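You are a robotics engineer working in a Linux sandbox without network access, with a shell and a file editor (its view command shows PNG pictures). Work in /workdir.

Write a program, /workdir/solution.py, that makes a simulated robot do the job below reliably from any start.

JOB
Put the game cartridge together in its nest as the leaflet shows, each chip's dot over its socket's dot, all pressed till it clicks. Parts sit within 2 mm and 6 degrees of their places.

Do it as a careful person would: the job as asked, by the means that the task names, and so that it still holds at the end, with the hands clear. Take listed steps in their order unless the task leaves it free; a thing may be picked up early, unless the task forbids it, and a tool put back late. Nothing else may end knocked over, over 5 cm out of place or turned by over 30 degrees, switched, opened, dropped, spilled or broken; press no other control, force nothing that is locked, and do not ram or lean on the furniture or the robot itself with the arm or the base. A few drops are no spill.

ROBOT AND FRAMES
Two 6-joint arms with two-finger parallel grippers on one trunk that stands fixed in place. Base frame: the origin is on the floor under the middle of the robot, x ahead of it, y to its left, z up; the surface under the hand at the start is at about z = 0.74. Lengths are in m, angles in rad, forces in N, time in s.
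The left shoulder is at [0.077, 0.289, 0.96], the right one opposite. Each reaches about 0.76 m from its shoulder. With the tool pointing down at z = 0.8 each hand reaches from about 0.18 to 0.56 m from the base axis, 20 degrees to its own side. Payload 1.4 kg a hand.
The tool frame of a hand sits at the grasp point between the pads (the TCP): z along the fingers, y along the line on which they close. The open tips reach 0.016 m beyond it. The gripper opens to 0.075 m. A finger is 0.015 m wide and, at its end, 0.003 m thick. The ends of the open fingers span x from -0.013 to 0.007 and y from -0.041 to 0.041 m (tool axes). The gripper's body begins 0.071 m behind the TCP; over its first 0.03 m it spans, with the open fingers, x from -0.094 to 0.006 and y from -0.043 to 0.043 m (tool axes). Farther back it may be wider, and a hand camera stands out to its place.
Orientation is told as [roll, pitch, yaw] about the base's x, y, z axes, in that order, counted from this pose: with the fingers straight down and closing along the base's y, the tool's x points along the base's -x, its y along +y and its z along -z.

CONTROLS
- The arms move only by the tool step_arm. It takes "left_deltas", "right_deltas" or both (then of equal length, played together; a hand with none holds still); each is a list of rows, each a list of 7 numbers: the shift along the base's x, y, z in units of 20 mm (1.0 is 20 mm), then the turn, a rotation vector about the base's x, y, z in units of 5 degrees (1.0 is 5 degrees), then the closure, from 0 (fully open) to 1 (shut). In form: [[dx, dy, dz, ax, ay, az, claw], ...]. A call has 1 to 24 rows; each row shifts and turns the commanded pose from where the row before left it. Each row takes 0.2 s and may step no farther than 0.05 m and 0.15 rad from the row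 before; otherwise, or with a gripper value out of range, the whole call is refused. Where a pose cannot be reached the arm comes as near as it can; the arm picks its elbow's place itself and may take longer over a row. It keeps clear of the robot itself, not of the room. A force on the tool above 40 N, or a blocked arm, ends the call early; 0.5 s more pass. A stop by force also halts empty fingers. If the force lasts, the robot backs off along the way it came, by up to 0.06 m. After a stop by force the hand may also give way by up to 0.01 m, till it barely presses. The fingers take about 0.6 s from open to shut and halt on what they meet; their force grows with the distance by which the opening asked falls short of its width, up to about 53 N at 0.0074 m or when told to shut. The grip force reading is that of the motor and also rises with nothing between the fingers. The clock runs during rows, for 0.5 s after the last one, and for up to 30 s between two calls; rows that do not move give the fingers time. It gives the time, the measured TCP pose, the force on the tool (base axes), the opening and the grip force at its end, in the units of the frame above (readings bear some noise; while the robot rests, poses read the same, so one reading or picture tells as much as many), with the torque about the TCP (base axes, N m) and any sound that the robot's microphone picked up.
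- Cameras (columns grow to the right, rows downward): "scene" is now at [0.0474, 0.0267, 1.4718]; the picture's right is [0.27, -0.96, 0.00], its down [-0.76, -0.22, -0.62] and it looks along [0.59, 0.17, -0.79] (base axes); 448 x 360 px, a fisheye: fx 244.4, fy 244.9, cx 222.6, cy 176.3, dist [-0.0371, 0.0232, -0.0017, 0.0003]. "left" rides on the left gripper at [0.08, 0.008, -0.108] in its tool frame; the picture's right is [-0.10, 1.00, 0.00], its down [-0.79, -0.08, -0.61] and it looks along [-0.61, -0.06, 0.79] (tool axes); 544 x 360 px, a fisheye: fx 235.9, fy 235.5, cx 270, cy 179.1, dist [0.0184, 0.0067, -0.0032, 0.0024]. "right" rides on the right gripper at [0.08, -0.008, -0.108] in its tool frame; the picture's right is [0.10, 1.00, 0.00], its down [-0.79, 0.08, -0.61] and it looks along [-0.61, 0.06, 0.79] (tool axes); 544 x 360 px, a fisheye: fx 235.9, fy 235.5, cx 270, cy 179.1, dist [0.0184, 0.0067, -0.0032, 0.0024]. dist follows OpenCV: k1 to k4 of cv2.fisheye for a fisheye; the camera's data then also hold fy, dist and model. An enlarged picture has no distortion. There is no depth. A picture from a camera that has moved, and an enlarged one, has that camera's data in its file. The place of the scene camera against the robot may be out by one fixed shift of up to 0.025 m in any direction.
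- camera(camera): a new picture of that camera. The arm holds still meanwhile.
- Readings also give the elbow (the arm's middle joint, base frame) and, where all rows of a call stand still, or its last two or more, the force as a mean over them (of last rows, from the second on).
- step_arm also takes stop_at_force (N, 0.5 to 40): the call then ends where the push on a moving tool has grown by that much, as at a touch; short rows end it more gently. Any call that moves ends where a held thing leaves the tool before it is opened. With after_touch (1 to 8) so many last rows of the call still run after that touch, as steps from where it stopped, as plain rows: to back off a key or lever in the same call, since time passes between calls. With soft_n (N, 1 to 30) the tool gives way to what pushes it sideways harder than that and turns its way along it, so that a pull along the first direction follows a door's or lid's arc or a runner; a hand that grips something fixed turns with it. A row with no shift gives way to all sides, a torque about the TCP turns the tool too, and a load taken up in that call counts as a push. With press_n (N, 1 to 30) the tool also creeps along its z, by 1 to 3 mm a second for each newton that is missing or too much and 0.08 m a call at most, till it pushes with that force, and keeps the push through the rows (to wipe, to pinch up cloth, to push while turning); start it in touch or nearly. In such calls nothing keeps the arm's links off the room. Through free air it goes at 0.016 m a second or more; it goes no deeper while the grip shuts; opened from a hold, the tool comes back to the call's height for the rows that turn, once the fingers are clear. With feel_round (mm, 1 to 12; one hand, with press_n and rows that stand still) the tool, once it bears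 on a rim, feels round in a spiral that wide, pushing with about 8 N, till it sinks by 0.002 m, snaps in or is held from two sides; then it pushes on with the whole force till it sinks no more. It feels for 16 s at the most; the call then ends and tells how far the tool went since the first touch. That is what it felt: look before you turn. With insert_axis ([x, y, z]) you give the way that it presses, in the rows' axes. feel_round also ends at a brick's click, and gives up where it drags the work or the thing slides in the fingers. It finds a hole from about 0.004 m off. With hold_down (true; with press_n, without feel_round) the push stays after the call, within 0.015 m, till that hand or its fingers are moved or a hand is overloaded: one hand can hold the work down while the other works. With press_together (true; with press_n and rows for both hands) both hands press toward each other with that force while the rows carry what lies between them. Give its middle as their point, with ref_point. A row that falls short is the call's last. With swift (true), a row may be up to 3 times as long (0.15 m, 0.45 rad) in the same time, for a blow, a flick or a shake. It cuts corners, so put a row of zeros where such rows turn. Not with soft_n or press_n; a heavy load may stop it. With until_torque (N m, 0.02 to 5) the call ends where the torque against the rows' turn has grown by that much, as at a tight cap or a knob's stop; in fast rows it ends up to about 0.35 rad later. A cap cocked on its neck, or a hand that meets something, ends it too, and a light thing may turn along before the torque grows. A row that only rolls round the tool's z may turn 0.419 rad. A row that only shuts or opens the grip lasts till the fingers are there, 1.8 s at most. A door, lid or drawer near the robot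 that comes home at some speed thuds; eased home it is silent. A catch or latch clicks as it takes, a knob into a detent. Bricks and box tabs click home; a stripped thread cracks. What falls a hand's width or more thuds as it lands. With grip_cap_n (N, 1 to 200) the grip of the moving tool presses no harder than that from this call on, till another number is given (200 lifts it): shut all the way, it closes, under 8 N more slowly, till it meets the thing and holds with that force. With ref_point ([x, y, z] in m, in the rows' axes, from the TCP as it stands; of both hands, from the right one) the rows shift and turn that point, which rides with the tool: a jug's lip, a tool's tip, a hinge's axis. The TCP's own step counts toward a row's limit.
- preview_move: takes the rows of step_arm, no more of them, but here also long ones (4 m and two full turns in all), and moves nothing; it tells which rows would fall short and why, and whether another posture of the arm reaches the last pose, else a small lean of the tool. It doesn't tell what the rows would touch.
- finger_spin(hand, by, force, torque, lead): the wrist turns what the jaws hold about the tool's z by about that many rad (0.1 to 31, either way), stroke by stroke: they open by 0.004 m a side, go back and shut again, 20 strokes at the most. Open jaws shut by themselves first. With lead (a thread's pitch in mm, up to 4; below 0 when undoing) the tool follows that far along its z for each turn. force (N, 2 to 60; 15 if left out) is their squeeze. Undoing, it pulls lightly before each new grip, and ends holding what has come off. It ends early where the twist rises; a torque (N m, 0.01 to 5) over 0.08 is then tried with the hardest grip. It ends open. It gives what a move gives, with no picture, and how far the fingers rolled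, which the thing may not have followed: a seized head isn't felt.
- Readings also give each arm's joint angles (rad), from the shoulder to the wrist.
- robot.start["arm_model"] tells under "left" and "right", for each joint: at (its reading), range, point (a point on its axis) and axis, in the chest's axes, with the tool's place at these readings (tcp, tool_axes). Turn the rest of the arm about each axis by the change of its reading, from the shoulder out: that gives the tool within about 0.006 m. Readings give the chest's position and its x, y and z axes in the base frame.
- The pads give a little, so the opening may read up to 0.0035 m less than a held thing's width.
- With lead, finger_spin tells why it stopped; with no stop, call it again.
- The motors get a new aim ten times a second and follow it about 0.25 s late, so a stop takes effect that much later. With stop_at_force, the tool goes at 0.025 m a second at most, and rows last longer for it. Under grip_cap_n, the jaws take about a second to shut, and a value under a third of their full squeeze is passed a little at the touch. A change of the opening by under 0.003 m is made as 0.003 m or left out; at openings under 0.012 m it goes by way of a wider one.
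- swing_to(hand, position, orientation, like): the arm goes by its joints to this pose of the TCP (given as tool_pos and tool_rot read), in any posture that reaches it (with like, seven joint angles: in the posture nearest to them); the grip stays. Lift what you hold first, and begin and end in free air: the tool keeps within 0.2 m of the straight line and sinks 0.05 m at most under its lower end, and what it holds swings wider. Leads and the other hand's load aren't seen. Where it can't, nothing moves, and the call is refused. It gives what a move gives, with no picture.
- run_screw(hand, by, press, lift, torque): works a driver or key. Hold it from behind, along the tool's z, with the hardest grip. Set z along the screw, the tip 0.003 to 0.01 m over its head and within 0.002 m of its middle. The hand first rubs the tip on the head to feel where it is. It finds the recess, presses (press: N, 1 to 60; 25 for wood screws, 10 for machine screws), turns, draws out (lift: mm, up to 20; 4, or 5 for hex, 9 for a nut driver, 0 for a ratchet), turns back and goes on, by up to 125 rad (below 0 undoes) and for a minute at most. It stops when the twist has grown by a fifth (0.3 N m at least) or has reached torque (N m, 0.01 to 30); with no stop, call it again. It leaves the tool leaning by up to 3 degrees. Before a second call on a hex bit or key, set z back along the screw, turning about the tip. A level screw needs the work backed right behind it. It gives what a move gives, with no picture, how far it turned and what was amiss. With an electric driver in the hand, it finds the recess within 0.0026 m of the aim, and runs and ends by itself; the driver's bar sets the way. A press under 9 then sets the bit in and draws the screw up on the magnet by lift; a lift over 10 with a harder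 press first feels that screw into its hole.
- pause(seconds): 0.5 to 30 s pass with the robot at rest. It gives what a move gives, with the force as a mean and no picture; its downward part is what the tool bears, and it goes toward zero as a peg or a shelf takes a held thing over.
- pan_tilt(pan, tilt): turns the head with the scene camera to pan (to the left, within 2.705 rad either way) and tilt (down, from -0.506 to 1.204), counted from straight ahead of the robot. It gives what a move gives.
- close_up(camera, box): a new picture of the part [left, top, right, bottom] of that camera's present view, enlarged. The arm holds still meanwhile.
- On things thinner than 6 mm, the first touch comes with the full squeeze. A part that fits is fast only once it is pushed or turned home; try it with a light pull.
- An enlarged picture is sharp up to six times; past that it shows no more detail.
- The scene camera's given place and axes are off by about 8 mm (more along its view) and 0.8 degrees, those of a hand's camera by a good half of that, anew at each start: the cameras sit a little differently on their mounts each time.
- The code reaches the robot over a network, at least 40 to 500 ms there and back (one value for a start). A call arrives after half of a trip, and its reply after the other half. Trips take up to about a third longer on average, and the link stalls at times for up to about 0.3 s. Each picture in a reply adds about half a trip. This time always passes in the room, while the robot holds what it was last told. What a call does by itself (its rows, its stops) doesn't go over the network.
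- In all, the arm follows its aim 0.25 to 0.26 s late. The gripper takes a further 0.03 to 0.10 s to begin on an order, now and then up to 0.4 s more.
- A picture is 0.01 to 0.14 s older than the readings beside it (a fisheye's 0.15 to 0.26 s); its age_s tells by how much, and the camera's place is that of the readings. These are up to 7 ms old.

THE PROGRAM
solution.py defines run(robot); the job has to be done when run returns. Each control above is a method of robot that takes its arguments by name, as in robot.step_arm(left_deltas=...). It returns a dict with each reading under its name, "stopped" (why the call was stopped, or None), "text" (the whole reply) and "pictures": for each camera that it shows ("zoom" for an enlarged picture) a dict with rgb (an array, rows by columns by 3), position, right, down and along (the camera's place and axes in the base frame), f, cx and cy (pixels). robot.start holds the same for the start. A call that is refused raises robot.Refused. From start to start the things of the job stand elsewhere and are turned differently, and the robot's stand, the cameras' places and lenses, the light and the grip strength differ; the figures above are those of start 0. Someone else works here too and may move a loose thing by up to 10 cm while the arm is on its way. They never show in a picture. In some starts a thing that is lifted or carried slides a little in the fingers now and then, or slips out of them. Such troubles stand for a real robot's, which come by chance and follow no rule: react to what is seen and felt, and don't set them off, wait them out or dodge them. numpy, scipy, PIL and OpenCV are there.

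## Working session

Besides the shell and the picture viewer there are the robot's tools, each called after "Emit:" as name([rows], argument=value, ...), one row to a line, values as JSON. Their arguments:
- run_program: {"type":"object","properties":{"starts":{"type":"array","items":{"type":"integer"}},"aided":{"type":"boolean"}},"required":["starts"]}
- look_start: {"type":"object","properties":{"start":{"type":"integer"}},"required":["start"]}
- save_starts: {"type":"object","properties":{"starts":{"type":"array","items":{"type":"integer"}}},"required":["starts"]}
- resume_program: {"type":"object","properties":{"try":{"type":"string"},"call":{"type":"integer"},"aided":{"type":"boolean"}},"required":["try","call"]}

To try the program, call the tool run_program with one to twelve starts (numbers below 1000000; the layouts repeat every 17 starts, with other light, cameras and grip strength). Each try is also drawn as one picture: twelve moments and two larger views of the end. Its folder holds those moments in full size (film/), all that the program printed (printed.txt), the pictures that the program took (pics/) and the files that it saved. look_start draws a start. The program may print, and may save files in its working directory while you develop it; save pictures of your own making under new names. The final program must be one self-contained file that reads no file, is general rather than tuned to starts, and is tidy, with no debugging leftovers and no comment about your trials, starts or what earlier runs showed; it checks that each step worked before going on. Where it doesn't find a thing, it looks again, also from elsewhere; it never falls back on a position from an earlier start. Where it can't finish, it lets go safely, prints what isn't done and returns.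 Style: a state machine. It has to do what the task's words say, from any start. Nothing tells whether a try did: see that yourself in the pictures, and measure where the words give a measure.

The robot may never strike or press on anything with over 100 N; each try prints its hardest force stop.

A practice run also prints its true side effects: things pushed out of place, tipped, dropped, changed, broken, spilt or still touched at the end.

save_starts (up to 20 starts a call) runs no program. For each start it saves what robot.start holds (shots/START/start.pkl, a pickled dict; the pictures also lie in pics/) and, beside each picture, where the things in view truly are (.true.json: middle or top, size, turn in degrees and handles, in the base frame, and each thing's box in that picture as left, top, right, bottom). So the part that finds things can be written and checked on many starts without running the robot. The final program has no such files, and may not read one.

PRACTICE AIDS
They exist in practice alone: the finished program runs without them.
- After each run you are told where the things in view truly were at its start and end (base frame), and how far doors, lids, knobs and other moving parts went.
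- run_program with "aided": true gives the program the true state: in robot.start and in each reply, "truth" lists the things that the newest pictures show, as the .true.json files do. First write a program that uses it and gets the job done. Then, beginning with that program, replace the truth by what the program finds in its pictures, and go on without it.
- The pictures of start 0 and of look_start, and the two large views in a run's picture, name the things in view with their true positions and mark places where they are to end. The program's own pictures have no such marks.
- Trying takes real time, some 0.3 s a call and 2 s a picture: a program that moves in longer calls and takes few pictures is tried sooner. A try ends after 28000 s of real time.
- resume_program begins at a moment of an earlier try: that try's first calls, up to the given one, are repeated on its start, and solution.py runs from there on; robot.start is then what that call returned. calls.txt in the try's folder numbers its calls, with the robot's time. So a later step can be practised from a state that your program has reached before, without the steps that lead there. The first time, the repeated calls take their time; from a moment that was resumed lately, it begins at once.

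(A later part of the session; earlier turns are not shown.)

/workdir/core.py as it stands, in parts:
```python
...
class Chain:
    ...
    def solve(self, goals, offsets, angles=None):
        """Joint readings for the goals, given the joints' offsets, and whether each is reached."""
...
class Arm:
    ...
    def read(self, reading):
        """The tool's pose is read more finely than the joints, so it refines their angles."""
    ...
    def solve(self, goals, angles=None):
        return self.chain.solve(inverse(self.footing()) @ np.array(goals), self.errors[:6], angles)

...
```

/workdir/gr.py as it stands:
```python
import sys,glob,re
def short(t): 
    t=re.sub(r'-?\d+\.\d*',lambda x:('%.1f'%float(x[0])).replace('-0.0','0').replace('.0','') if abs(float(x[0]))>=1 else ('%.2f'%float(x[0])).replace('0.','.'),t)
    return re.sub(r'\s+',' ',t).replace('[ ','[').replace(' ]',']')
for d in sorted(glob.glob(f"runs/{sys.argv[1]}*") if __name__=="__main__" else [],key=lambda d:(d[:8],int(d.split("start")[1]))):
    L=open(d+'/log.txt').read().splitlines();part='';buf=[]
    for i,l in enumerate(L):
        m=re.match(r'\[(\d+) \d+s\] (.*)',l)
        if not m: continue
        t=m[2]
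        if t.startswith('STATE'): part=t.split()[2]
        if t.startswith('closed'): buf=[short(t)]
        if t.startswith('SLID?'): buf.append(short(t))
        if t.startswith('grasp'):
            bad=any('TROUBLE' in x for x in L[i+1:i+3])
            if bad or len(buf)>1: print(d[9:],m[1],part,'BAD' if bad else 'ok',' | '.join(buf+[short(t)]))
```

```bash
cd /workdir && cat src/g_skills.py
```

```text
# ---------------------------------------------------------------- handling the parts

GRIP_FORCE = 30
PRESS_FORCES = 8, 16, 22, 27, 32
HOVER = 3.5
LEAST_MATCH = 0.35


def level_axes(frame):
    return rotation((0, 0, yaw_of(frame) * DEG))


def tolerance(frame, across, along, height, tilt_deg, yaw_deg):
    """Scales a pose's error so that 1 is just good enough; x and y are the frame's, made level."""
    limits = np.array([across, along, height, tilt_deg * DEG, tilt_deg * DEG, yaw_deg * DEG])
    return np.kron(np.eye(2), level_axes(frame).T) / limits[:, None]


def squeezed(in_hand):
    """A part's pose in the hand once the pads have centred it and turned its sides square to them."""
    side = np.abs(in_hand[1, :2]).argmax()
    normal = in_hand[:3, side] * np.sign(in_hand[1, side])
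    return twist(np.r_[0, -in_hand[1, 3], 0, np.cross(normal, (0, 1, 0))], in_hand[:3, 3]) @ in_hand


class Grasp:
    """How the held part lay in the hand when last measured, and how well its picture matched."""

    def __init__(self, in_hand, opening, quality):
        self.in_hand, self.opening, self.quality = in_hand, opening, quality


class Hands:
    """What a hand does with a part. One hand works at a time, and the other waits aside."""

    def __init__(self, bench, planner):
        self.bench, self.planner = bench, planner
        self.active = None
        self.grasp = self.goal = None

    @property
    def arms(self):
        return sorted(self.bench.arms, key=lambda arm: arm is not self.active)

    # Getting about

    def rise(self, arm, height=TRAVEL_HEIGHT, bend=0.6):
        """Straight up, or, where that would leave the elbow less bent, up and toward the shoulder."""
        short = height - arm.tips[2, 3]
        inward = (carry(arm.footing(), arm.chain.pivots[0]) - arm.tips[:3, 3]) * (1, 1, 0)
        goals = [pose(max(short, 12) * ((0, 0, 1) + share * inward / np.linalg.norm(inward))) @ arm.tips
                 for share in (0, 0.3, 0.6, 1)]
        angles, reached = arm.solve(goals)
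        return short < 4 or arm.move(goals[(np.minimum(angles[:, 2], bend) * reached).argmax()], speed=80)

    def park(self, arm):
        """Takes a hand away from the tray. Tells whether it got there."""
        aside = hand_pose((270, 400 if arm.side == "left" else -400, 930), 0, 0)
        for height in 75, 90, 60:
            self.rise(arm, height, 0.9)
            if arm.move(arm.footing() @ aside, speed=200):
                self.active = None if self.active is arm else self.active
                return True
        return False

    def go(self, arm, goal, speed):
        if not arm.move(goal, speed):
            raise Trouble("the arm did not get there")

    def travel(self, arm, goal, opening=None):
        """To a pose over the tray, above all that stands on it, with the other arm out of the way."""
        if self.active not in (None, arm) and not self.park(self.active):
            raise Trouble("the other arm is in the way")
        self.active, self.goal = arm, goal
        if not (self.rise(arm) and self.rise(arm)):
            raise Trouble("the hand did not rise")
        if opening is not None:
            arm.closure = 1 - min(opening, FULL_OPENING) / FULL_OPENING
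        self.go(arm, raised(goal, max(0, TRAVEL_HEIGHT - goal[2, 3])), 150)

    def sight(self, arm, box=NEAR_BOX):
        view = self.bench.look(arm, box)
        if not view.registered:
            raise Trouble("the hand's camera shows nothing known")
        return view

    def steer(self, arm, observe, limits, tries):
        """Looks and corrects till the hand is where observe() wants it, or no step would help.

        Returns the scaled error.
        """
        for attempt in range(tries + 1):
            wanted = gap(observe(), arm.tips)
            error = np.linalg.norm(limits @ wanted)
            step, left_over = arm.best_step(wanted, limits)
            note("steer", wanted * U, left_over, error)
            if error < 1 + 0.07 * attempt or attempt == tries or (attempt and left_over > 0.85 * error):
                return error
            if not arm.nudge(step):
                raise Trouble("the arm was stopped")

    def line_up(self, arm, observe, limits, good_enough):
        """Comes down to the pose that observe() gives, anew from above if it ends too far off."""
        for approach in range(3):
            if approach:
                self.go(arm, raised(observe(), 10), 40)
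            self.go(arm, raised(observe(), 1), 40)
            if self.steer(arm, observe, limits, 7) < good_enough + 0.5 * approach:
                return
        raise Trouble("the hand does not line up")

    def land(self, arm, observe, limits, depth):
        """Lines the hand up on the shoulder's arc through the pose that observe() gives, and sinks past it."""
        slant = arm.slant()
        limits = limits.copy()
        limits[[0, 1, 3, 4, 5], 2] -= limits[[0, 1, 3, 4, 5]] @ slant
        goal = None

        def hover():
            nonlocal goal
            goal = observe()
            return twist(HOVER * slant, goal[:3, 3]) @ goal

        self.line_up(arm, hover, limits, 1.9)
        arm.sink(arm.tips[2, 3] - goal[2, 3] + depth)

    # Taking a part

    def pick(self, part, grip):
        arm, bench, located = grip.arm, self.bench, part.pose

        def observe(height):
            part.pose = located
            if bench.refit(self.sight(arm, WIDE_BOX), part, spread((0.7, 0.7, 0.05), (0.05, 0.05, 0.7))) < LEAST_MATCH:
                raise Trouble("it is not where it was")
            return raised(part.pose @ grip.tips, height)

        room = self.planner.room(part.pose @ grip.tips, grip.width, part)
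        along, aside, clear = 1.3 if part.is_round else 1.8, max(0.6, 0.15 * room), part.grip_depth + 4.5
        self.travel(arm, raised(part.pose @ grip.tips, 25), grip.width + room)
        self.line_up(arm, lambda: observe(clear), tolerance(part.pose @ grip.tips, 2, aside, 3, 2.5, 3), 2)
        self.go(arm, part.pose @ grip.tips, 20)
        if self.steer(arm, lambda: observe(0), tolerance(arm.tips, along, aside, part.grip_play, 2.5, 3), 10) > 2:
            raise Trouble("the fingers do not get round it")
        if not self.close_on(part, grip):
            part.hand = None
            arm.set_opening(grip.width + room)
            raise Trouble("the fingers did not take it well")
        self.go(arm, raised(arm.tips, 14), 40)
        self.watch(part)

    def close_on(self, part, grip):
        """Shuts the fingers and measures how the part lies in them. Tells whether the grip is good."""
        arm, before, resting = grip.arm, grip.arm.tips, part.pose
        arm.emptied = part.measured = part.clicked = False
        arm.set_opening(0, grip_cap_n=GRIP_FORCE)
        note("closed", arm.opening, gap(before, resting @ grip.tips) * U, gap(arm.tips, before) * U)
        if abs(arm.opening + 0.8 - grip.width) > 2.5:
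            return False

        # The hand may give way as it shuts, with the part or without it, and may turn it or not.
        way = gap(arm.tips, before)[:3]
        part.hand, part.in_hand = arm, squeezed(inverse(arm.tips) @ pose(way / 2) @ resting)
        turn = gap(arm.tips @ part.in_hand, resting)[3:]
        doubt = spread((0.7, 0.3, 0.2), (0.5, 0.6, 1), level_axes(arm.tips))
        doubt[:3, :3] += np.outer(way, way) / 4
        doubt[3:, 3:] += np.outer(turn, turn) / 2
        view = self.bench.look(arm)
        edges = self.bench.edges_of(view, part.shape, part.pose)
        turns = [twist(np.r_[0, 0, 0, 0, 0, yaw * DEG], part.top) for yaw in range(-4, 5, 2)]
        fit = self.take_best(part, view.fit(edges, part.top, doubt, reaches=(10, 7, 5, 4, 3, 2, 2)),
                             [view.fit(edges, part.top, doubt, guess) for guess in view.search(edges, turns, 5, 0.4)])
        self.grasp = Grasp(part.in_hand, arm.opening, fit.quality)
        note("grasp", fit.quality, gap(arm.tips, part.pose @ grip.tips) * U, gap(part.pose, resting) * U)
        return fit.quality > LEAST_MATCH and abs(gap(arm.tips, part.pose @ grip.tips)[2]) < part.grip_play + 1.1

    def take_best(self, part, expected, others):
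        """Corrects the held part's pose by the expected fit, unless another is clearly better."""
        fit = max([expected] + [other for other in others if other.matched > 1.2 * expected.matched],
                  key=lambda fit: fit.matched * (1 - 0.25 * np.linalg.norm(rotation_vector(fit.motion[:3, :3]))))
        if fit.quality > LEAST_MATCH:
            part.pose = fit.motion @ part.pose
            part.in_hand = inverse(part.hand.tips) @ part.pose
        return fit

    def find_in_hand(self, view, part):
        """Measures the held part's pose, also if it has slid. Tells how well it matches."""
        tips = part.hand.tips
        edges = self.bench.edges_of(view, part.shape, part.pose)
        fit, others = view.fit(edges, part.top, spread((0.15, 0.1, 0.15), (0.3, 0.6, 0.3), tips[:3, :3])), []
        if fit.quality < 0.8 * self.grasp.quality:
            turns = [angle * DEG * tips[:3, 1] for angle in range(-32, 33, 8)]
            turns += [angle * DEG * tips[:3, 2] for angle in (-12, -8, -4, 4, 8, 12)]
            guesses = [twist(np.r_[0, 0, z, turn], tips[:3, 3]) for z in (-3, 0) for turn in turns]
            sliding = spread((0.7, 0.1, 4), (0.5, 3, 3), level_axes(tips))
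            others = [view.fit(edges, part.top, sliding, guess)
                      for guess in [np.eye(4)] + view.search(edges, guesses, 10, 0.6, 4)]
            note("SLID?", fit.quality, [round(o.quality, 2) for o in others], self.grasp.quality)
        return self.take_best(part, fit, others).quality

    def holds(self, part):
        return part.hand is not None and not part.hand.emptied and part.hand.opening > self.grasp.opening - 2.5

    def watch(self, part):
        """Looks at the part in the hand, and at what lies beyond it."""
        arm, grasp = part.hand, self.grasp
        if not self.holds(part):
            raise Trouble("it slipped out of the fingers")
        part.in_hand = grasp.in_hand
        view = self.bench.look(arm)
        quality = self.find_in_hand(view, part)
        slide = gap(part.in_hand, grasp.in_hand)
        note("watch", quality, slide * U)
        grasp.quality = max(quality, 0.95 * grasp.quality)
        extent = np.linalg.norm(slide[:3]) + np.linalg.norm(slide[3:]) * part.size[0] / 2
        if extent > 1:
            note("SLID", slide * U)
            grasp.in_hand = part.in_hand
        if extent > 3:
            raise Trouble("it slid in the fingers")
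        return view

    # Putting it down

    def let_down(self, part, seat, aside):
        """Lines the part up over its seat and lowers it. Tells whether it got inside the rim."""
        def observe():
            if not self.watch(part).registered:
                raise Trouble("the hand's camera shows nothing known")
            return pose(level_axes(arm.tips) @ (*aside, part.rim - 0.4)) @ seat @ inverse(part.in_hand)

        arm, snaps = part.hand, self.bench.snaps
        self.land(arm, observe, tolerance(seat, 0.45, 0.45, 2.5, 2, 8 if part.is_round else 26 / part.radius), 5)
        observe()
        part.clicked = self.bench.snaps > snaps

        # The picture tells the part's distance only roughly: it may lie elsewhere on its line of sight.
        offset, ray = gap(part.pose, seat)[:3], part.top - (arm.tips @ arm.camera)[:3, 3]
        to_catch, to_rim = ((height - offset[2]) * ray / ray[2]
                            for height in (np.clip(offset[2], 0.3, part.catch), part.rim))
        against_inside = to_catch[2] ** 2 + (np.hypot(*(offset + to_catch)[:2]) / 0.7) ** 2
        against_rim = to_rim[2] ** 2 + (max(0, 1 - np.hypot(*(offset + to_rim)[:2])) / 0.4) ** 2 + 2
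        note("landed", gap(part.pose, seat) * U, against_inside, against_rim)
        if part.clicked or against_inside < min(against_rim, 9):
            return True
        if part.radius < 40 and abs(to_rim[2]) < 4:
            self.grasp.in_hand = inverse(arm.tips) @ pose(0.6 * to_rim) @ part.pose
        return False

    def set_down(self, part, place):
        arm = part.hand
        for height in 14, 5:
            self.bench.look(arm, WIDE_BOX)
            self.go(arm, raised(place, height) @ inverse(part.in_hand), 50)
        self.bench.look(arm, WIDE_BOX)
        arm.move(raised(place, -4) @ inverse(part.in_hand), speed=20, free=False)
        arm.push(3)
        registered = self.bench.look(arm, WIDE_BOX).registered
        note("set", gap(part.pose, place) * U)
        if registered and part.pose[2, 3] > place[2, 3] + 6:
            raise Trouble("something lies where it was to be put down")

    def release(self, part):
        arm = part.hand
        self.bench.carry_along(arm)
        width = self.grasp.opening + 0.8
        arm.push(0)
        arm.set_opening(max(width + self.planner.room(raised(arm.tips, 0.7), width, part, 0.3), 12.5))
        note("let go", arm.opening - width)
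        part.hand, part.likely_at = None, part.pose[:3, 3]
        arm.move(raised(arm.tips, 16), speed=50)

    def press(self, part, seat):
        """Presses on a part with shut fingers, harder and harder till it clicks."""
        arm, goal = self.planner.pressing_pose(part, seat, self.arms)

        def observe():
            self.sight(arm)
            return raised(goal, part.catch)

        self.travel(arm, raised(goal, 15), 0)
        self.land(arm, observe, tolerance(goal, *np.clip(part.size[:1] / 8, 0.9, 2).repeat(2), 2.5, 3, 6), 3)
        snaps, errors = arm.snaps, arm.errors.copy()
        for force in PRESS_FORCES:
            if not arm.push(force) or arm.snaps > snaps:
                break
        note("bore", force, arm.reading[arm.side + "_wrist_force"])
        arm.push(0)
        arm.errors = errors
        arm.move(raised(arm.tips, 16), speed=50)
        part.clicked |= arm.snaps > snaps
```

```bash
cd /workdir && cat src/h_job.py; cat dev.py; cat t3.py
```

```text
# ---------------------------------------------------------------- the job

SETBACKS_PER_PART = 12
LANDINGS = (0, 0), (0, 0), (0.7, 0), (-0.7, 0), (0, 0)


class Job:
    """The state machine: each state does one step, checks it and returns the next state."""

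    def __init__(self, robot):
        self.robot = robot
        self.bench = Bench(robot)
        self.planner = Planner(self.bench)
        self.hands = Hands(self.bench, self.planner)
        self.part = None
        self.grip = self.place = self.to_seat = None
        self.setbacks = self.presses = self.rechecks = 0
        self.looked_from, self.candidates = [], []

    def run(self):
        state = self.survey
        while state:
            note("STATE", state.__name__, self.part and self.part.name)
            try:
                state = state()
            except (Trouble, self.robot.Refused, np.linalg.LinAlgError) as trouble:
                state = self.recover(trouble)

    def survey(self):
        """Finds the tray, and the front shell, which may lie anywhere on it."""
        for arm in self.bench.arms:
            self.hands.park(arm)
        if not any(self.bench.find_tray(pan) for pan in (0.0, 0.3, -0.3)):
            raise Trouble("the tray is not in sight")
        shell = self.bench.parts[-1]
        for place in self.bench.search_tray(shell)[:1]:
            shell.pose, shell.likely_at = place, place[:3, 3]
        return self.calibrate

    def calibrate(self):
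        """Each hand measures its camera's mount and looks at the nest."""
        for arm in self.bench.arms[::-1]:
            yaws = []
            while arm.camera is None or not self.bench.look(arm, WIDE_BOX).registered:
                if len(yaws) == 3:
                    raise Trouble(f"the {arm.side} hand's camera can't be matched to the tray")
                frame = self.planner.viewpoint((0, 0, 10), 90, [arm], yaws)[1]
                yaws.append(yaw_of(frame))
                self.hands.travel(arm, frame, FULL_OPENING)
                self.bench.calibrate(arm)
        return self.next_part

    def next_part(self):
        """Takes the next part of the leaflet. If one has popped out again, all are pressed once more."""
        parts = self.bench.parts
        fitted = [part for part in parts if part.clicked]
        if self.bench.snaps - self.bench.pops < len(fitted) and all(part.seated for part in fitted):
            self.rechecks += 1
            for part in parts[-1:] if parts[-1].clicked else fitted:
                part.seated = False
        self.part = next((part for part in parts if not part.seated), None)
        self.setbacks = self.presses = 0
        self.looked_from, self.candidates, self.planner.failed_poses = [], [], []
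        return self.locate if self.part and self.rechecks < 3 else self.withdraw

    def locate(self):
        """Looks closely where the part is likely to be."""
        part, bench = self.part, self.bench
        if part.likely_at is None:
            return self.search
        part.measured = False
        arm, frame = self.planner.viewpoint(part.likely_at, 70, self.hands.arms, self.looked_from)
        self.looked_from.append(yaw_of(frame))
        self.hands.travel(arm, frame, FULL_OPENING)
        self.hands.sight(arm, WIDE_BOX)
        view = bench.look(arm)
        bench.mask_others(view, part)
        for reach in 12, 55:
            place, quality = bench.find_near(view, part, part.likely_at, reach)
            note("seek", reach, quality, place is not None and np.r_[place[:3, 3], yaw_of(place), tilt_of(place)])
            if quality > 0.62:
                part.pose, part.likely_at = place, place[:3, 3]
                self.looked_from, self.candidates = [], []
                near_seat = np.hypot(*gap(place, bench.seat_of(part))[:2]) < 5
                if near_seat and self.presses < 2 and bench.lies_in_seat(view, part):
                    return self.press
                return self.plan
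        if len(self.looked_from) % 2 == 0:
            part.likely_at = None
        raise Trouble("it is not where it was expected")

    def search(self):
        """Looks over the whole tray with the head's camera."""
        self.part.pose = None
        if not self.candidates:
            if self.hands.active:
                self.hands.park(self.hands.active)
            self.candidates = self.bench.search_tray(self.part)[:2]
        if not self.candidates:
            raise Trouble("it is nowhere on the tray")
        self.part.likely_at, self.looked_from = self.candidates.pop(0)[:3, 3], []
        return self.locate

    def plan(self):
        """Chooses the arm and the grip, and whether the part must be put down on its way."""
        part = self.part
        seat = raised(self.bench.seat_of(part), part.catch)
        self.grip, turned, self.place, self.to_seat = self.planner.route(part, seat, grip_on(part))
        if self.to_seat:
            self.place = raised(self.place, -part.catch)
        note("route", self.grip.arm.side, self.grip.width, yaw_of(turned @ self.grip.tips), np.degrees(np.arcsin(-self.grip.tips[2, 0])), self.to_seat, self.place[:3, 3], yaw_of(self.place @ self.grip.tips))
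        if part.hand:
            return self.carry
        part.pose, part.measured = turned, True
        return self.pick

    def pick(self):
        self.hands.pick(self.part, self.grip)
        return self.carry

    def carry(self):
        part = self.part
        self.hands.travel(part.hand, raised(self.place, 25) @ inverse(part.in_hand))
        self.hands.watch(part)
        return self.insert if self.to_seat else self.set_down

    def set_down(self):
        """Puts the part down, so that it can be taken with another grip."""
        self.hands.set_down(self.part, self.place)
        self.hands.release(self.part)
        return self.locate

    def insert(self):
        part, hands = self.part, self.hands
        hands.go(part.hand, raised(self.place, part.rim + 12) @ inverse(part.in_hand), 60)
        for attempt, aside in enumerate(LANDINGS):
            if attempt:
                hands.go(part.hand, raised(part.hand.tips, 12), 40)
            if hands.let_down(part, self.place, aside):
                break
        hands.release(part)
        self.presses = 0
        return self.inspect

    def inspect(self):
        """Measures how the part lies in its seat. All but the board must have clicked."""
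        part, bench = self.part, self.bench
        part.measured = False
        view = self.hands.sight(self.hands.active)
        bench.follow_cartridge(view)
        if not bench.lies_in_seat(view, part):
            raise Trouble("it is not in its seat")
        seat = bench.seat_of(part)
        if part.clicked:
            part.pose = seat
        elif part is bench.parts[0] and part.pose[2, 3] < seat[2, 3] + 1:
            part.pose = level(*part.pose[:2, 3], seat[2, 3], yaw_of(part.pose))
        elif self.presses < 2:
            return self.press
        else:
            raise Trouble("it does not go home")
        part.measured = part.seated = True
        return self.next_part

    def press(self):
        self.presses += 1
        self.hands.press(self.part, self.bench.seat_of(self.part))
        return self.inspect

    def recover(self, trouble):
        """Decides how to go on after a step has failed."""
        note("TROUBLE", trouble)
        part = self.part
        self.setbacks += 1
        self.planner.failed_poses.append((self.hands.active, self.hands.goal))
        if part and part.hand and not self.hands.holds(part):
            part.likely_at = part.hand.tips[:3, 3] * (1, 1, 0)
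            part.hand = part.pose = None
        if self.setbacks <= SETBACKS_PER_PART:
            return self.survey if part is None else self.plan if part.hand else self.locate
        if self.setbacks == SETBACKS_PER_PART + 1:
            print(f"Giving up on {'the ' + part.name if part else 'the job'}: {trouble}.")
            return self.put_away if part and part.hand else self.withdraw
        return self.withdraw if self.setbacks == SETBACKS_PER_PART + 2 else self.report

    def put_away(self):
        """Lays down a part that could not be fitted."""
        part = self.part
        place = self.planner.resting_place(part, grip_on(part))
        self.hands.travel(part.hand, raised(place, 25) @ inverse(part.in_hand))
        self.hands.set_down(part, place)
        return self.withdraw

    def withdraw(self):
        if self.part and self.part.hand:
            self.hands.release(self.part)
        if self.hands.active:
            self.hands.park(self.hands.active)
        return self.report

    def report(self):
        missing = [part.name for part in self.bench.parts if not part.seated]
        print("Not in place: " + ", ".join(missing) + "." if missing else "The cartridge is together.")


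def run(robot):
    Job(robot).run()
import pickle, time
np.set_printoptions(precision=2,suppress=True,linewidth=220)
VIEWS=[];STATE=dict(n=0,t=0,draw=None)
U=np.array([1,1,1,57.3,57.3,57.3]);LOG=[]
def note(*a):
    LOG.append(' '.join([f"[{STATE['n']} {STATE['t']:.0f}s]"]+[str(round(float(x),2) if isinstance(x,(float,np.floating)) else x) for x in a]))
    if STATE['draw']: print(LOG[-1][:300])
    if not STATE['draw']: open('log.txt','a').write(LOG[-1]+'\n')
class Recorder:
    def __init__(s,robot): s._r=robot;s.start=robot.start;s.Refused=robot.Refused;s.log=[]
    def __getattr__(s,m):
        def call(**k):
            r=getattr(s._r,m)(**k);STATE['n']+=1;STATE['t']=r.get('time_s',STATE['t'])
            s.log.append((m,k,{**r,'pictures':{c:{a:b for a,b in p.items() if a!='rgb'} for c,p in r.get('pictures',{}).items()}}))
            if r.get('stopped'): note('STOPPED',r['stopped'])
            if m=='step_arm':
                for l in r['text'].splitlines():
                    if 'out of reach' in l or not l.startswith(('stop','time_s','left','right','chest','head ')): note('TEXT',l[:400])
            return r
        return call
    def save(s):
        if not STATE['draw']: pickle.dump(dict(start=s.start,log=s.log),open('rec.pkl','wb'))
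_reg=Bench.register
def _register(self,view,centre,doubt):
    c0=view.camera.copy();fit=_reg(self,view,centre,doubt)
    m=np.r_[carry(inverse(fit.motion),centre)-centre,-rotation_vector(fit.motion[:3,:3])/DEG]
    note('  reg q',fit.quality,fit.seen,m,'sd',np.sqrt(np.diag(doubt))[:3].round(1));STATE['view']=view
    if STATE['draw']: STATE['draw'](self,view)
    return fit
Bench.register=_register
_refit=Bench.refit
def _refit2(self,view,*a,**k):
    q=_refit(self,view,*a,**k)
    if STATE['draw']: STATE['draw'](self,view)
    return q
Bench.refit=_refit2
_seat=Bench.lies_in_seat
def _seat2(self,view,*a):
    q=_seat(self,view,*a)
    if STATE['draw']: STATE['draw'](self,view)
    return q
Bench.lies_in_seat=_seat2
_near=Bench.find_near
def _near2(self,view,part,*a):
    f=_near(self,view,part,*a)
    if STATE['draw'] and f[0] is not None:
        o=part.pose;part.pose=f[0];STATE['draw'](self,view);part.pose=o
    return f
Bench.find_near=_near2
_watch=Hands.watch
def _watch2(self,*a,**k):
    v=_watch(self,*a,**k)
    if STATE['draw']: STATE['draw'](self.bench,v)
    return v
Hands.watch=_watch2
def run(robot):
    rec=Recorder(robot)
    try: Job(rec).run()
    finally: rec.save()
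import json,pickle,time,sys,numpy as np
import core as S
from core import *
S.note=lambda *a:0
NEST=dict(enumerate([(360,10),(360,110),(460,10),(460,-40),(510,-90),(510,10),(410,60),(360,60),(460,110),(460,60),(410,110),(460,10),(360,-40),(510,-90),(510,60),(410,60),(460,10)]))
for k in (eval('np.r_['+sys.argv[1]+']') if len(sys.argv)>1 else range(17)):
    s=pickle.load(open(f'shots/{k}/start.pkl','rb'))
    T={t['name']:t for t in json.load(open(f'shots/{k}/pics/000_scene.true.json'))['things']}
    N=NEST[k]
    class R: start=s
    b=Bench(R());pl=Planner(b)
    for a in b.arms:a.base=inverse(level(*N,748))
    for p,y,nm in zip(b.parts,(180,0,180,90,0,0),('cartridge board','game chip','save chip','lock chip','coin cell','tin shield')): p.pose=level(*p.likely_at,T[nm]['yaw']+90+(90 if nm=='lock chip' else 0) if nm in T else y)
    f=T.get('cartridge front shell');b.parts[6].pose=level(f['centre'][0]*1e3-N[0],f['centre'][1]*1e3-N[1],0,f['yaw']+90) if f else level(-110,0,0,40)
    out=f'{k} {N} ';t=time.time()
    for p in b.parts:
        seat=b.seat_of(p)
        out+=' | '+p.name[:2]
        for _ in range(4):
            try: g,a,e,done=pl.route(p,raised(seat,p.catch))
            except Trouble as x: out+=' FAIL';break
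            out+=f" {g.arm.side[0]}{g.width:.0f}:{yaw_of(a@g.tips):.0f}>{yaw_of(e@g.tips):.0f}p{np.degrees(np.arcsin(-g.tips[2,0])):.0f}"+(f'/{pl.room(raised(e@g.tips,.7),g.width,p,.3):.0f}' if done else f'@{e[0,3]:.0f},{e[1,3]:.0f}');p.pose=e
            if done:break
        p.pose=seat
    print(out,round(time.time()-t),flush=True)
```

```bash
cd /workdir && cat ed.py && cat build.py && nproc && python3 - <<'E'
s=open('t3.py').read()
s=s.replace("p.pose=e\n","p.pose=e\n            el=g.arm.solve([a@g.tips,e@g.tips])[0][:,2];out+=' e%.2f>%.2f'%tuple(el) if el.min()<.95 else ''\n")
open('t3.py','w').write(s)
E
python3 build.py dev.py && (for r in 0:5 5:9 9:13 13:17; do python3 t3.py $r > /tmp/t3_${r/:/_}.txt & done; wait; cat /tmp/t3_0_5.txt /tmp/t3_5_9.txt /tmp/t3_9_13.txt /tmp/t3_13_17.txt)
```

```text
def rep(f,a,b,n=1):
    f=f if '/' in f or f.endswith('.py') else [x for x in __import__('glob').glob('/workdir/src/'+f+'_*.py')][0]
    s=open(f).read();assert s.count(a)>=1,('missing',f,a[:60]);assert n==0 or s.count(a)==n,('count',s.count(a),a[:60]);open(f,'w').write(s.replace(a,b))
def between(f,a,b,new):
    f=f if '/' in f or f.endswith('.py') else [x for x in __import__('glob').glob('/workdir/src/'+f+'_*.py')][0]
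    s=open(f).read();i=s.index(a);j=s.index(b,i) if b else len(s);open(f,'w').write(s[:i]+new+s[j:])
import glob,sys,re
src=''.join(open(f).read() for f in sorted(glob.glob('/workdir/src/[a-y]_*.py')))
open('/workdir/core.py','w').write(src.rstrip()+'\n')
if 'final' in sys.argv: src=re.sub(r'(?m)^ *note\(.*\n','',src)
if len(sys.argv)>1:
    open('/workdir/solution.py','w').write(src.rstrip()+'\n'+''.join('\n\n'+open(f).read() for f in sys.argv[1:] if f!='final'))
2
0 (360, 10)  | bo l51:90>-90p-0/10 | ga r40:-0>-0p-0/10 | sa r16:-90>90p-10/10 | lo l20:-0>-90p-0/10 | co r20:-0>-0p-0/7 | ti r18:90>90p-0/10 | fr l58:46>-90p-0/10 9
1 (360, 110)  | bo l51:90>-90p-0/10 | ga l40:-0>-0p-0/10 e0.90>1.69 | sa l16:-90>90p-10/10 | lo l20:-0>-90p-0/10 | co l20:30>-0p-0/7 e0.93>1.59 | ti r18:90>90p10/10 | fr l58:-32>-90p-0/10 10
2 (460, 10)  | bo l51:90>-90p5/10 e1.36>0.86 | ga r40:-0>-0p15/10 e1.26>0.90 | sa r16:-90>90p5/10 e1.62>0.70 | lo l20:-0>-90p20/10 | co r20:-0>90p10/10 e1.49>0.93 | ti r18:90>90p-0/10 e1.80>0.90 | fr l58:26>-90p5/10 e2.12>0.86 9
3 (460, -40)  | bo l51:90>-90p10/10 e1.16>0.57 | ga r16:90>90p5/10 e1.18>0.89 | sa r16:-90>90p-0/10 | lo r20:-0>-90p-20/10 | co r20:-0>90p-0/10 | ti r18:90>90p-0/10 | fr r58:-31>90p-0/10 e1.78>0.92 9
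4 (510, -90)  | bo l51:90>60p-10@-120,0 e0.83>1.10 r51:60>-90p-5/10 | ga r16:-90>-90p-5/10 | sa r16:-90>90p-0/10 e1.51>0.80 | lo r20:-0>-90p-5/10 | co r20:-0>-90p-0/10 e0.85>1.12 | ti r18:90>-90p-0/10 | fr r58:-42>90p5/10 e1.32>0.87 11
5 (510, 10)  | bo l51:90>-90p15/10 e0.77>0.59 | ga r40:-0>-0p25/10 e1.22>0.85 | sa r30:-0>90p-0@-75,-70 e0.85>1.24 l30:-90>-0p15/10 e0.92>0.97 | lo l20:-0>-90p30/10 | co r20:-0>90p20/10 e1.47>0.67 | ti r18:-90>90p10/10 e1.62>0.71 | fr l58:4>90p-20/10 24
6 (410, 60)  | bo l51:90>-90p-0/10 | ga r16:90>90p10/10 e1.28>0.72 | sa r30:-0>-60p-0@-20,-125 l16:30>-90p-0/10 e0.92>1.50 | lo l20:-0>-90p-0/10 | co r20:-0>90p5/10 e1.57>0.86 | ti r18:90>90p10/10 | fr l58:-2>90p-20/10 28
7 (360, 60)  | bo l51:90>-90p-0/10 | ga r40:-0>-0p-0/10 e1.32>0.79 | sa r30:-0>-60p-0@-20,-125 l16:30>-90p-0/10 | lo l20:-0>-90p-0/10 | co r20:-0>-0p-0/7 | ti r18:90>90p-0/10 | fr l58:-6>-90p-0/10 13
8 (460, 110)  | bo l51:90>-90p-0/10 | ga l40:-0>-0p20/10 e0.79>1.63 | sa l16:-90>90p5/10 e0.86>1.59 | lo l20:-0>-90p-0/10 | co l20:-30>-90p20/10 e0.68>1.39 | ti l18:-90>-90p15/10 | fr l58:27>90p-5/10 4
9 (460, 60)  | bo l51:90>-90p-0/10 | ga r40:-0>-0p25/10 e1.39>0.89 | sa r30:-0>-30p-0@-20,-125 l16:60>-90p-5/10 e0.77>1.11 | lo l20:-0>-90p-0/10 e0.86>1.08 | co r20:-0>90p15/10 e1.52>0.72 | ti r18:90>90p10/10 e1.79>0.86 | fr l58:-32>90p-15/10 28
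10 (410, 110)  | bo l51:90>-90p-0/10 | ga l40:-0>-0p10/10 e0.84>1.66 | sa l16:-90>90p-0/10 | lo l20:-0>-90p-0/10 | co l20:60>-90p-5/10 e0.81>1.31 | ti l18:-90>-90p10/10 | fr l58:-36>-90p-0/10 9
11 (460, 10)  | bo l51:90>-90p5/10 e1.36>0.86 | ga r40:-0>-0p15/10 e1.26>0.90 | sa r16:-90>90p5/10 e1.62>0.70 | lo l20:-0>-90p20/10 | co r20:-0>90p10/10 e1.49>0.93 | ti r18:90>90p-0/10 e1.80>0.90 | fr l58:-90>-90p5/10 e1.32>0.85 9
12 (360, -40)  | bo l51:90>-90p-0/10 | ga r40:-0>-0p-0/10 | sa r16:-90>90p-0/10 | lo r8:90>-0p-0/7 | co r20:-0>-0p-0/7 | ti r18:90>90p-0/10 | fr l58:-148>-90p10/10 8
13 (510, -90)  | bo l51:90>-150p-10@-120,105 e0.83>1.63 r51:30>90p5/10 e1.18>0.87 | ga r16:-90>-90p-5/10 | sa r16:-90>90p-0/10 e1.51>0.80 | lo r20:-0>-90p-5/10 | co r20:-0>-90p-0/10 e0.85>1.12 | ti r18:90>-90p-0/10 | fr r58:90>90p30/10 e0.74>1.28 14
14 (510, 60)  | bo l51:90>-90p10/10 e1.00>0.83 | ga r40:-0>-0p35/10 e1.36>0.87 | sa r16:90>-60p-0@-75,-70 e0.80>1.24 l16:-60>-90p5/10 e0.88>0.91 | lo l20:-0>-90p10/10 e0.80>0.89 | co r20:-0>90p30/10 e1.63>0.67 | ti r18:90>90p20/10 e1.62>0.67 | fr l58:-73>-90p10/10 e1.35>0.82 25
15 (410, 60)  | bo l51:90>-90p-0/10 | ga r16:90>90p10/10 e1.28>0.72 | sa r30:-0>-60p-0@-20,-125 l16:30>-90p-0/10 e0.92>1.50 | lo l20:-0>-90p-0/10 | co r20:-0>90p5/10 e1.57>0.87 | ti r18:90>90p10/10 | fr l58:-5>90p-20/10 21
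16 (460, 10)  | bo l51:90>-90p5/10 e1.36>0.86 | ga r40:-0>-0p15/10 e1.26>0.90 | sa r16:-90>90p5/10 e1.62>0.70 | lo l20:-0>-90p20/10 | co r20:-0>90p10/10 e1.49>0.93 | ti r18:90>90p-0/10 e1.80>0.90 | fr l58:-81>-90p5/10 e1.52>0.86 4
```

```bash
cd /workdir && cat sm.py lg.py pl.py | head -60; python3 sm.py 024 | cut -c1-420
```

```text
import sys,glob,re,pickle,numpy as np
for d in sorted(glob.glob(f'runs/{sys.argv[1]}*'),key=lambda d:(d[:8],int(d.split('start')[1]))):
    L=open(d+'/log.txt').read().splitlines();part='';ev=[];bores=[]
    for l in L:
        m=re.match(r'\[(\d+) \d+s\] (.*)',l)
        if not m: continue
        t=m[2]
        if t.startswith('STATE'): part=' '.join(t.split()[2:3])
        if t.startswith('TROUBLE'): ev.append(f'{m[1]} {part}: {t[8:48]}')
        if t.startswith('STOPPED'): ev.append(f'{m[1]} STOP {t[30:75]}')
        if t.startswith('TEXT') and 'snap' not in t: ev.append(f'{m[1]} {t[5:150]}')
        if t.startswith('bore'): bores.append(t.split()[1])
    print(d[5:],'snaps',sum(l.count('snap') for l in L if 'heard' in l),'press',','.join(bores),'landings',sum('landed' in l for l in L),'relays',sum('STATE set_down' in l for l in L))
    for e in ev: print('     ',e)
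import sys,re
run=sys.argv[1];lo,hi=(map(int,sys.argv[2].split(':')) if len(sys.argv)>2 else (0,9999));skip=sys.argv[3] if len(sys.argv)>3 else 'reg q|watch|steer|rel |STATE'
for l in open(f'runs/{run}/log.txt'):
    m=re.match(r'\[(\d+) \d+s\] (.*)',l)
    if m and lo<=int(m[1])<=hi and not re.search(skip+'|stops so far',l):
        t=re.sub(r'-?\d+\.\d*',lambda x:('%.1f'%float(x[0])).replace('-0.0','0').replace('.0','') if abs(float(x[0]))>=1 else ('%.2f'%float(x[0])).replace('0.','.'),m[2])
        print(m[1],re.sub(r'\s+',' ',t).replace('[ ','[').replace(' ]',']')[:150])
"python3 pl.py RUN partword [skip] [max lines]: log lines while working on a part"
import sys,re
from gr import short
part='';n=0
for l in open(f'runs/{sys.argv[1]}/log.txt'):
    m=re.match(r'\[(\d+) \d+s\] (.*)',l)
    if not m: continue
    t=m[2]
    if t.startswith('STATE'): part=t
    if sys.argv[2] in part and not re.search(sys.argv[3] if len(sys.argv)>3 else 'reg q|steer|watch|STATE|back',t):
        print(m[1],short(t)[:140]);n+=1
        if n>=(int(sys.argv[4]) if len(sys.argv)>4 else 99): break
024_start17 snaps 6 press 22,22,22,22,22,27 landings 7 relays 0
      245 coin: the fingers did not take it well
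024_start18 snaps 6 press 22,22,22,22,22,27 landings 8 relays 0
024_start19 snaps 6 press 22,22,16,22,22,27 landings 7 relays 0
      69 game: the fingers did not take it well
024_start20 snaps 0 press  landings 0 relays 0
      44 board: the arm did not get there
      44 board: no arm can bring it to its seat
      44 board: no arm can bring it to its seat
      44 board: no arm can bring it to its seat
      44 board: no arm can bring it to its seat
      44 board: no arm can bring it to its seat
      44 board: no arm can bring it to its seat
      44 board: no arm can bring it to its seat
      44 board: no arm can bring it to its seat
      44 board: no arm can bring it to its seat
      44 board: no arm can bring it to its seat
      44 board: no arm can bring it to its seat
      44 board: no arm can bring it to its seat
      44 board: there is no free place in reach
024_start21 snaps 6 press 22,22,22,22,22,22 landings 8 relays 1
      79 board: the fingers did not take it well
      421 front: it is not where it was expected
      424 front: it is not where it was expected
024_start22 snaps 4 press 22,22,16,16 landings 11 relays 1
      437 tin: the hand's camera shows nothing known
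      441 tin: the hand's camera shows nothing known
      446 tin: the hand's camera shows nothing known
      464 tin: the hand's camera shows nothing known
      529 tin: it is not in its seat
      533 tin: no arm can bring it to its seat
      536 tin: no arm can bring it to its seat
      554 tin: the fingers did not take it well
      559 tin: no arm can bring it to its seat
      572 tin: the fingers did not take it well
      576 tin: no arm can bring it to its seat
      579 tin: no arm can bring it to its seat
      582 tin: no arm can bring it to its seat
024_start23 snaps 6 press 22,22,22,22,22,22 landings 7 relays 1
      288 coin: it is not in its seat
024_start24 snaps 6 press 22,22,22,22,22,27 landings 8 relays 0
      126 save: the arm did not get there
024_start25 snaps 6 press 27,22,22,22,32,22,27 landings 8 relays 0
      344 tin: it is not in its seat
024_start26 snaps 6 press 22,22,16,16,32,32,22,22 landings 10 relays 2
      428 STOP t hand): the arm was blocked (hand on somethi
      431 tin: it is not in its seat
      449 STOP t hand): the force on the tool passed its lim
      451 tin: it is not in its seat
024_start27 snaps 4 press 22,22,22,22,32,32 landings 7 relays 0
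      92 game: the fingers did not take it well
      372 tin: it is not in its seat
      383 tin: the fingers did not take it well
      387 tin: no arm can bring it to its seat
      390 tin: no arm can bring it to its seat
      393 tin: no arm can bring it to its seat
      409 tin: it is not in its seat
      413 tin: no arm can bring it to its seat
      450 tin: the fingers do not get round it
      468 STOP t hand): the arm was blocked (hand on somethi
      471 tin: it is not in its seat
      513 tin: the fingers do not get round it
      530 tin: the fingers did not take it well
      534 tin: no arm can bring it to its seat
      537 tin: no arm can bring it to its seat
024_start28 snaps 6 press 22,16,16,16,22,27 landings 11 relays 0
      279 lock: the fingers did not take it well
      312 lock: the fingers did not take it well
      400 coin: it is not in its seat
      422 STOP  hand): the held thing left the tool; the com
      423 coin: the fingers did not take it well
      450 coin: the fingers did not take it well
```

```bash
cd /workdir && python3 pl.py 024_start21 front 'reg q|steer|watch|back' 24; echo; python3 pl.py 024_start23 coin 'reg q|steer|watch|back|STATE' 24; echo; python3 pl.py 024_start28 coin 'reg q|steer|watch|back|STATE' 50; echo;  python3 lg.py 024_start24 118:130; echo; python3 pl.py 024_start28 lock 'reg q|steer|watch|back|STATE' 20
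```

```text
417 STATE locate front shell
421 tilted .14 .14 1.4 [-130 117 -.37]
421 seek 12 .14 [-129.9 125.1 -.00 90 .00]
421 tilted .16 .21 13.3 [-177.2 124.3 .11]
421 seek 55 .16 [-177.1 125.6 .00 2.3 .00]
421 TROUBLE it is not where it was expected
421 STATE locate front shell
424 seek 12 .10 [-115.3 116.9 -.00 -133.1 .00]
424 tilted .32 .32 3.1 [-133.6 63.2 -1.1]
424 seek 55 .32 [-134 63.1 -.00 -133.4 .00]
424 TROUBLE it is not where it was expected
424 STATE locate front shell
424 STATE search front shell
426 STATE locate front shell
429 seek 12 .98 [-111 42.2 -.05 -133.8 .04]
429 STATE plan front shell
429 route right 58 -43.8 -.00 True [.30 -.36 13.8] 90.1
429 STATE pick front shell
437 closed 57.5 [.47 -.51 -.52 .06 -.17 -.04] [.32 .22 -.41 .08 -.08 -.00]
438 grasp .95 [.34 -.40 -1 .47 -.16 .10] [.29 -.05 -.23 -.35 -.06 -.13]
440 STATE carry front shell
445 STATE insert front shell
455 landed [-.26 -.07 2.9 .15 .04 .02] 1.1 3.3
457 let go 10.2

257 seek 12 1 [15.2 -190.2 9 11.6 .00]
257 route right 19.6 11.6 5 True [12.6 -27.7 14.3] -.11
267 closed 18.5 [-.83 -.04 -.55 .22 .29 -.61] [-.12 -.33 .13 -.12 .10 .16]
268 grasp .88 [-1.1 -.25 -.48 -.09 .24 .01] [.12 .02 -.01 .22 .11 -.48]
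284 SLID? .63 [.69, .69, .69, .58, .60] .86
284 landed [-.22 .04 3 .16 -.50 1.1] .48 2.9
286 let go 10.1
288 rest 1 [-1.9 -.36 3.8 .82 -.67 .03] False
288 TROUBLE it is not in its seat
292 tilted 1 1 1.4 [11.9 -27.3 17.6]
292 seek 12 1 [12.3 -27.6 16.5 6 .00]
292 rest 1 [-.30 .03 2.2 .24 -.36 .00] False
302 TEXT heard: snap
302 bore 22 [-.20, 1.4, 20.8]
305 rest .75 [-.02 -.09 -.27 -.26 -1.3 -.00] True

360 seek 12 1 [15.3 -190.3 9 24 .00]
360 route right 19.6 -66 5 True [12.6 -28.3 14.3] 89.6
372 closed 18.5 [.72 -.23 .49 -2.3 -.53 .05] [1.6 -.26 -.16 -.20 -.41 -.32]
373 grasp .74 [-.18 -.96 .41 -1.8 -.84 .01] [2.6 .43 -.39 -.61 -.07 -.27]
385 SLID? .56 [.77, .57, .55, .51, .73] .78
396 landed [-.49 -.16 2.4 .34 .11 -.97] .53 3.4
398 let go 10.1
400 rest 1 [.45 -2.7 4.1 .86 -.31 3.2] False
400 TROUBLE it is not in its seat
404 tilted .89 .97 2 [12.1 -30.1 18.7]
404 seek 12 .89 [12.4 -29.8 17.6 -4.4 .01]
404 rest .96 [-.38 -1.8 4 1.7 .33 2.4] False
404 route left 19.6 -94.4 10 True [12.6 -28.1 14.3] -90.3
422 STOPPED stopped in row 1 (left hand): the held thing left the tool; the commanded pose is now the measured one
422 closed 4.4 [-.03 .18 -.00 -1.1 1.2 .37] [.67 -.09 .87 -.01 -.04 -.10]
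423 TROUBLE the fingers did not take it well
427 tilted 1 1 2.3 [11.9 -26.6 17.9]
427 seek 12 1 [12.1 -26.8 17.6 24 .00]
427 rest .99 [-.66 1.6 3.8 .69 2.2 .01] False
427 route left 19.6 -96 25 True [12.6 -28.1 14.3] -90.3
449 closed .00 [-.06 -.26 -.34 -.86 .12 -.10] [.08 2.4 .98 -.23 .54 .28]
450 TROUBLE the fingers did not take it well
455 tilted .99 .96 2.1 [11.8 -27 17.8]
455 seek 12 .99 [11.9 -27.1 17.6 18 .00]
455 rest .83 [-.25 -.07 1.4 -.23 .27 -.00] False
462 TEXT heard: snap
462 bore 16 [1.4, -1.9, 15.9]
465 rest .72 [-.02 -.07 -.33 -1.7 -.62 -.00] True

118 back 298 612 [-.58 .09 -.05]
118 rest .88 [.07 .10 .32 .34 -.97 -.01] True
122 seek 12 .91 [-19.9 -124.9 10.2 180 .00]
122 route left 30.3 180 -10 True [-13.9 12.8 14.1] .08
126 TROUBLE the arm did not get there
129 seek 12 .85 [-20 -125.1 10.2 179.9 .00]
129 route right 30.3 -.07 -15 True [-13.9 12.8 14.1] -179.9

257 seek 12 .85 [-89.9 -124.8 10.2 179.7 .00]
257 route left 20.1 -.29 10 True [-13.3 -11.9 14.1] -90
278 closed .00 [.14 .16 -.81 -.37 .37 .01] [3.4 -3.9 8.8 -.65 -.44 .09]
279 TROUBLE the fingers did not take it well
283 seek 12 .84 [-89.9 -124.9 10.2 -179.9 .00]
283 route left 20.1 .14 10 True [-13.3 -11.9 14.1] -90
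311 closed .00 [-1.1 1.2 -.47 .63 -.14 -.14] [3.3 -3.8 8.4 -.75 -.51 .11]
312 TROUBLE the fingers did not take it well
316 seek 12 .86 [-89.9 -124.9 10.2 -179.8 .00]
316 route left 20.1 .15 25 True [-13.3 -11.9 14.1] -90
323 closed 19.2 [.02 .25 .50 .11 -.15 -.25] [.18 .16 -.23 -.01 .03 -.17]
324 grasp .72 [-.45 .05 .31 .19 -.38 -.56] [.23 .17 -.05 -.05 .32 .20]
338 landed [-.21 -.08 1.7 -.02 -.55 -2.4] .65 3.9
340 let go 10.4
342 rest .88 [-.03 .04 1.2 .21 .07 -.38] False
352 TEXT heard: snap
352 bore 16 [1.8, -1.7, 14.5]
355 rest .83 [.04 .00 .20 -.23 -.46 -.97] True
```

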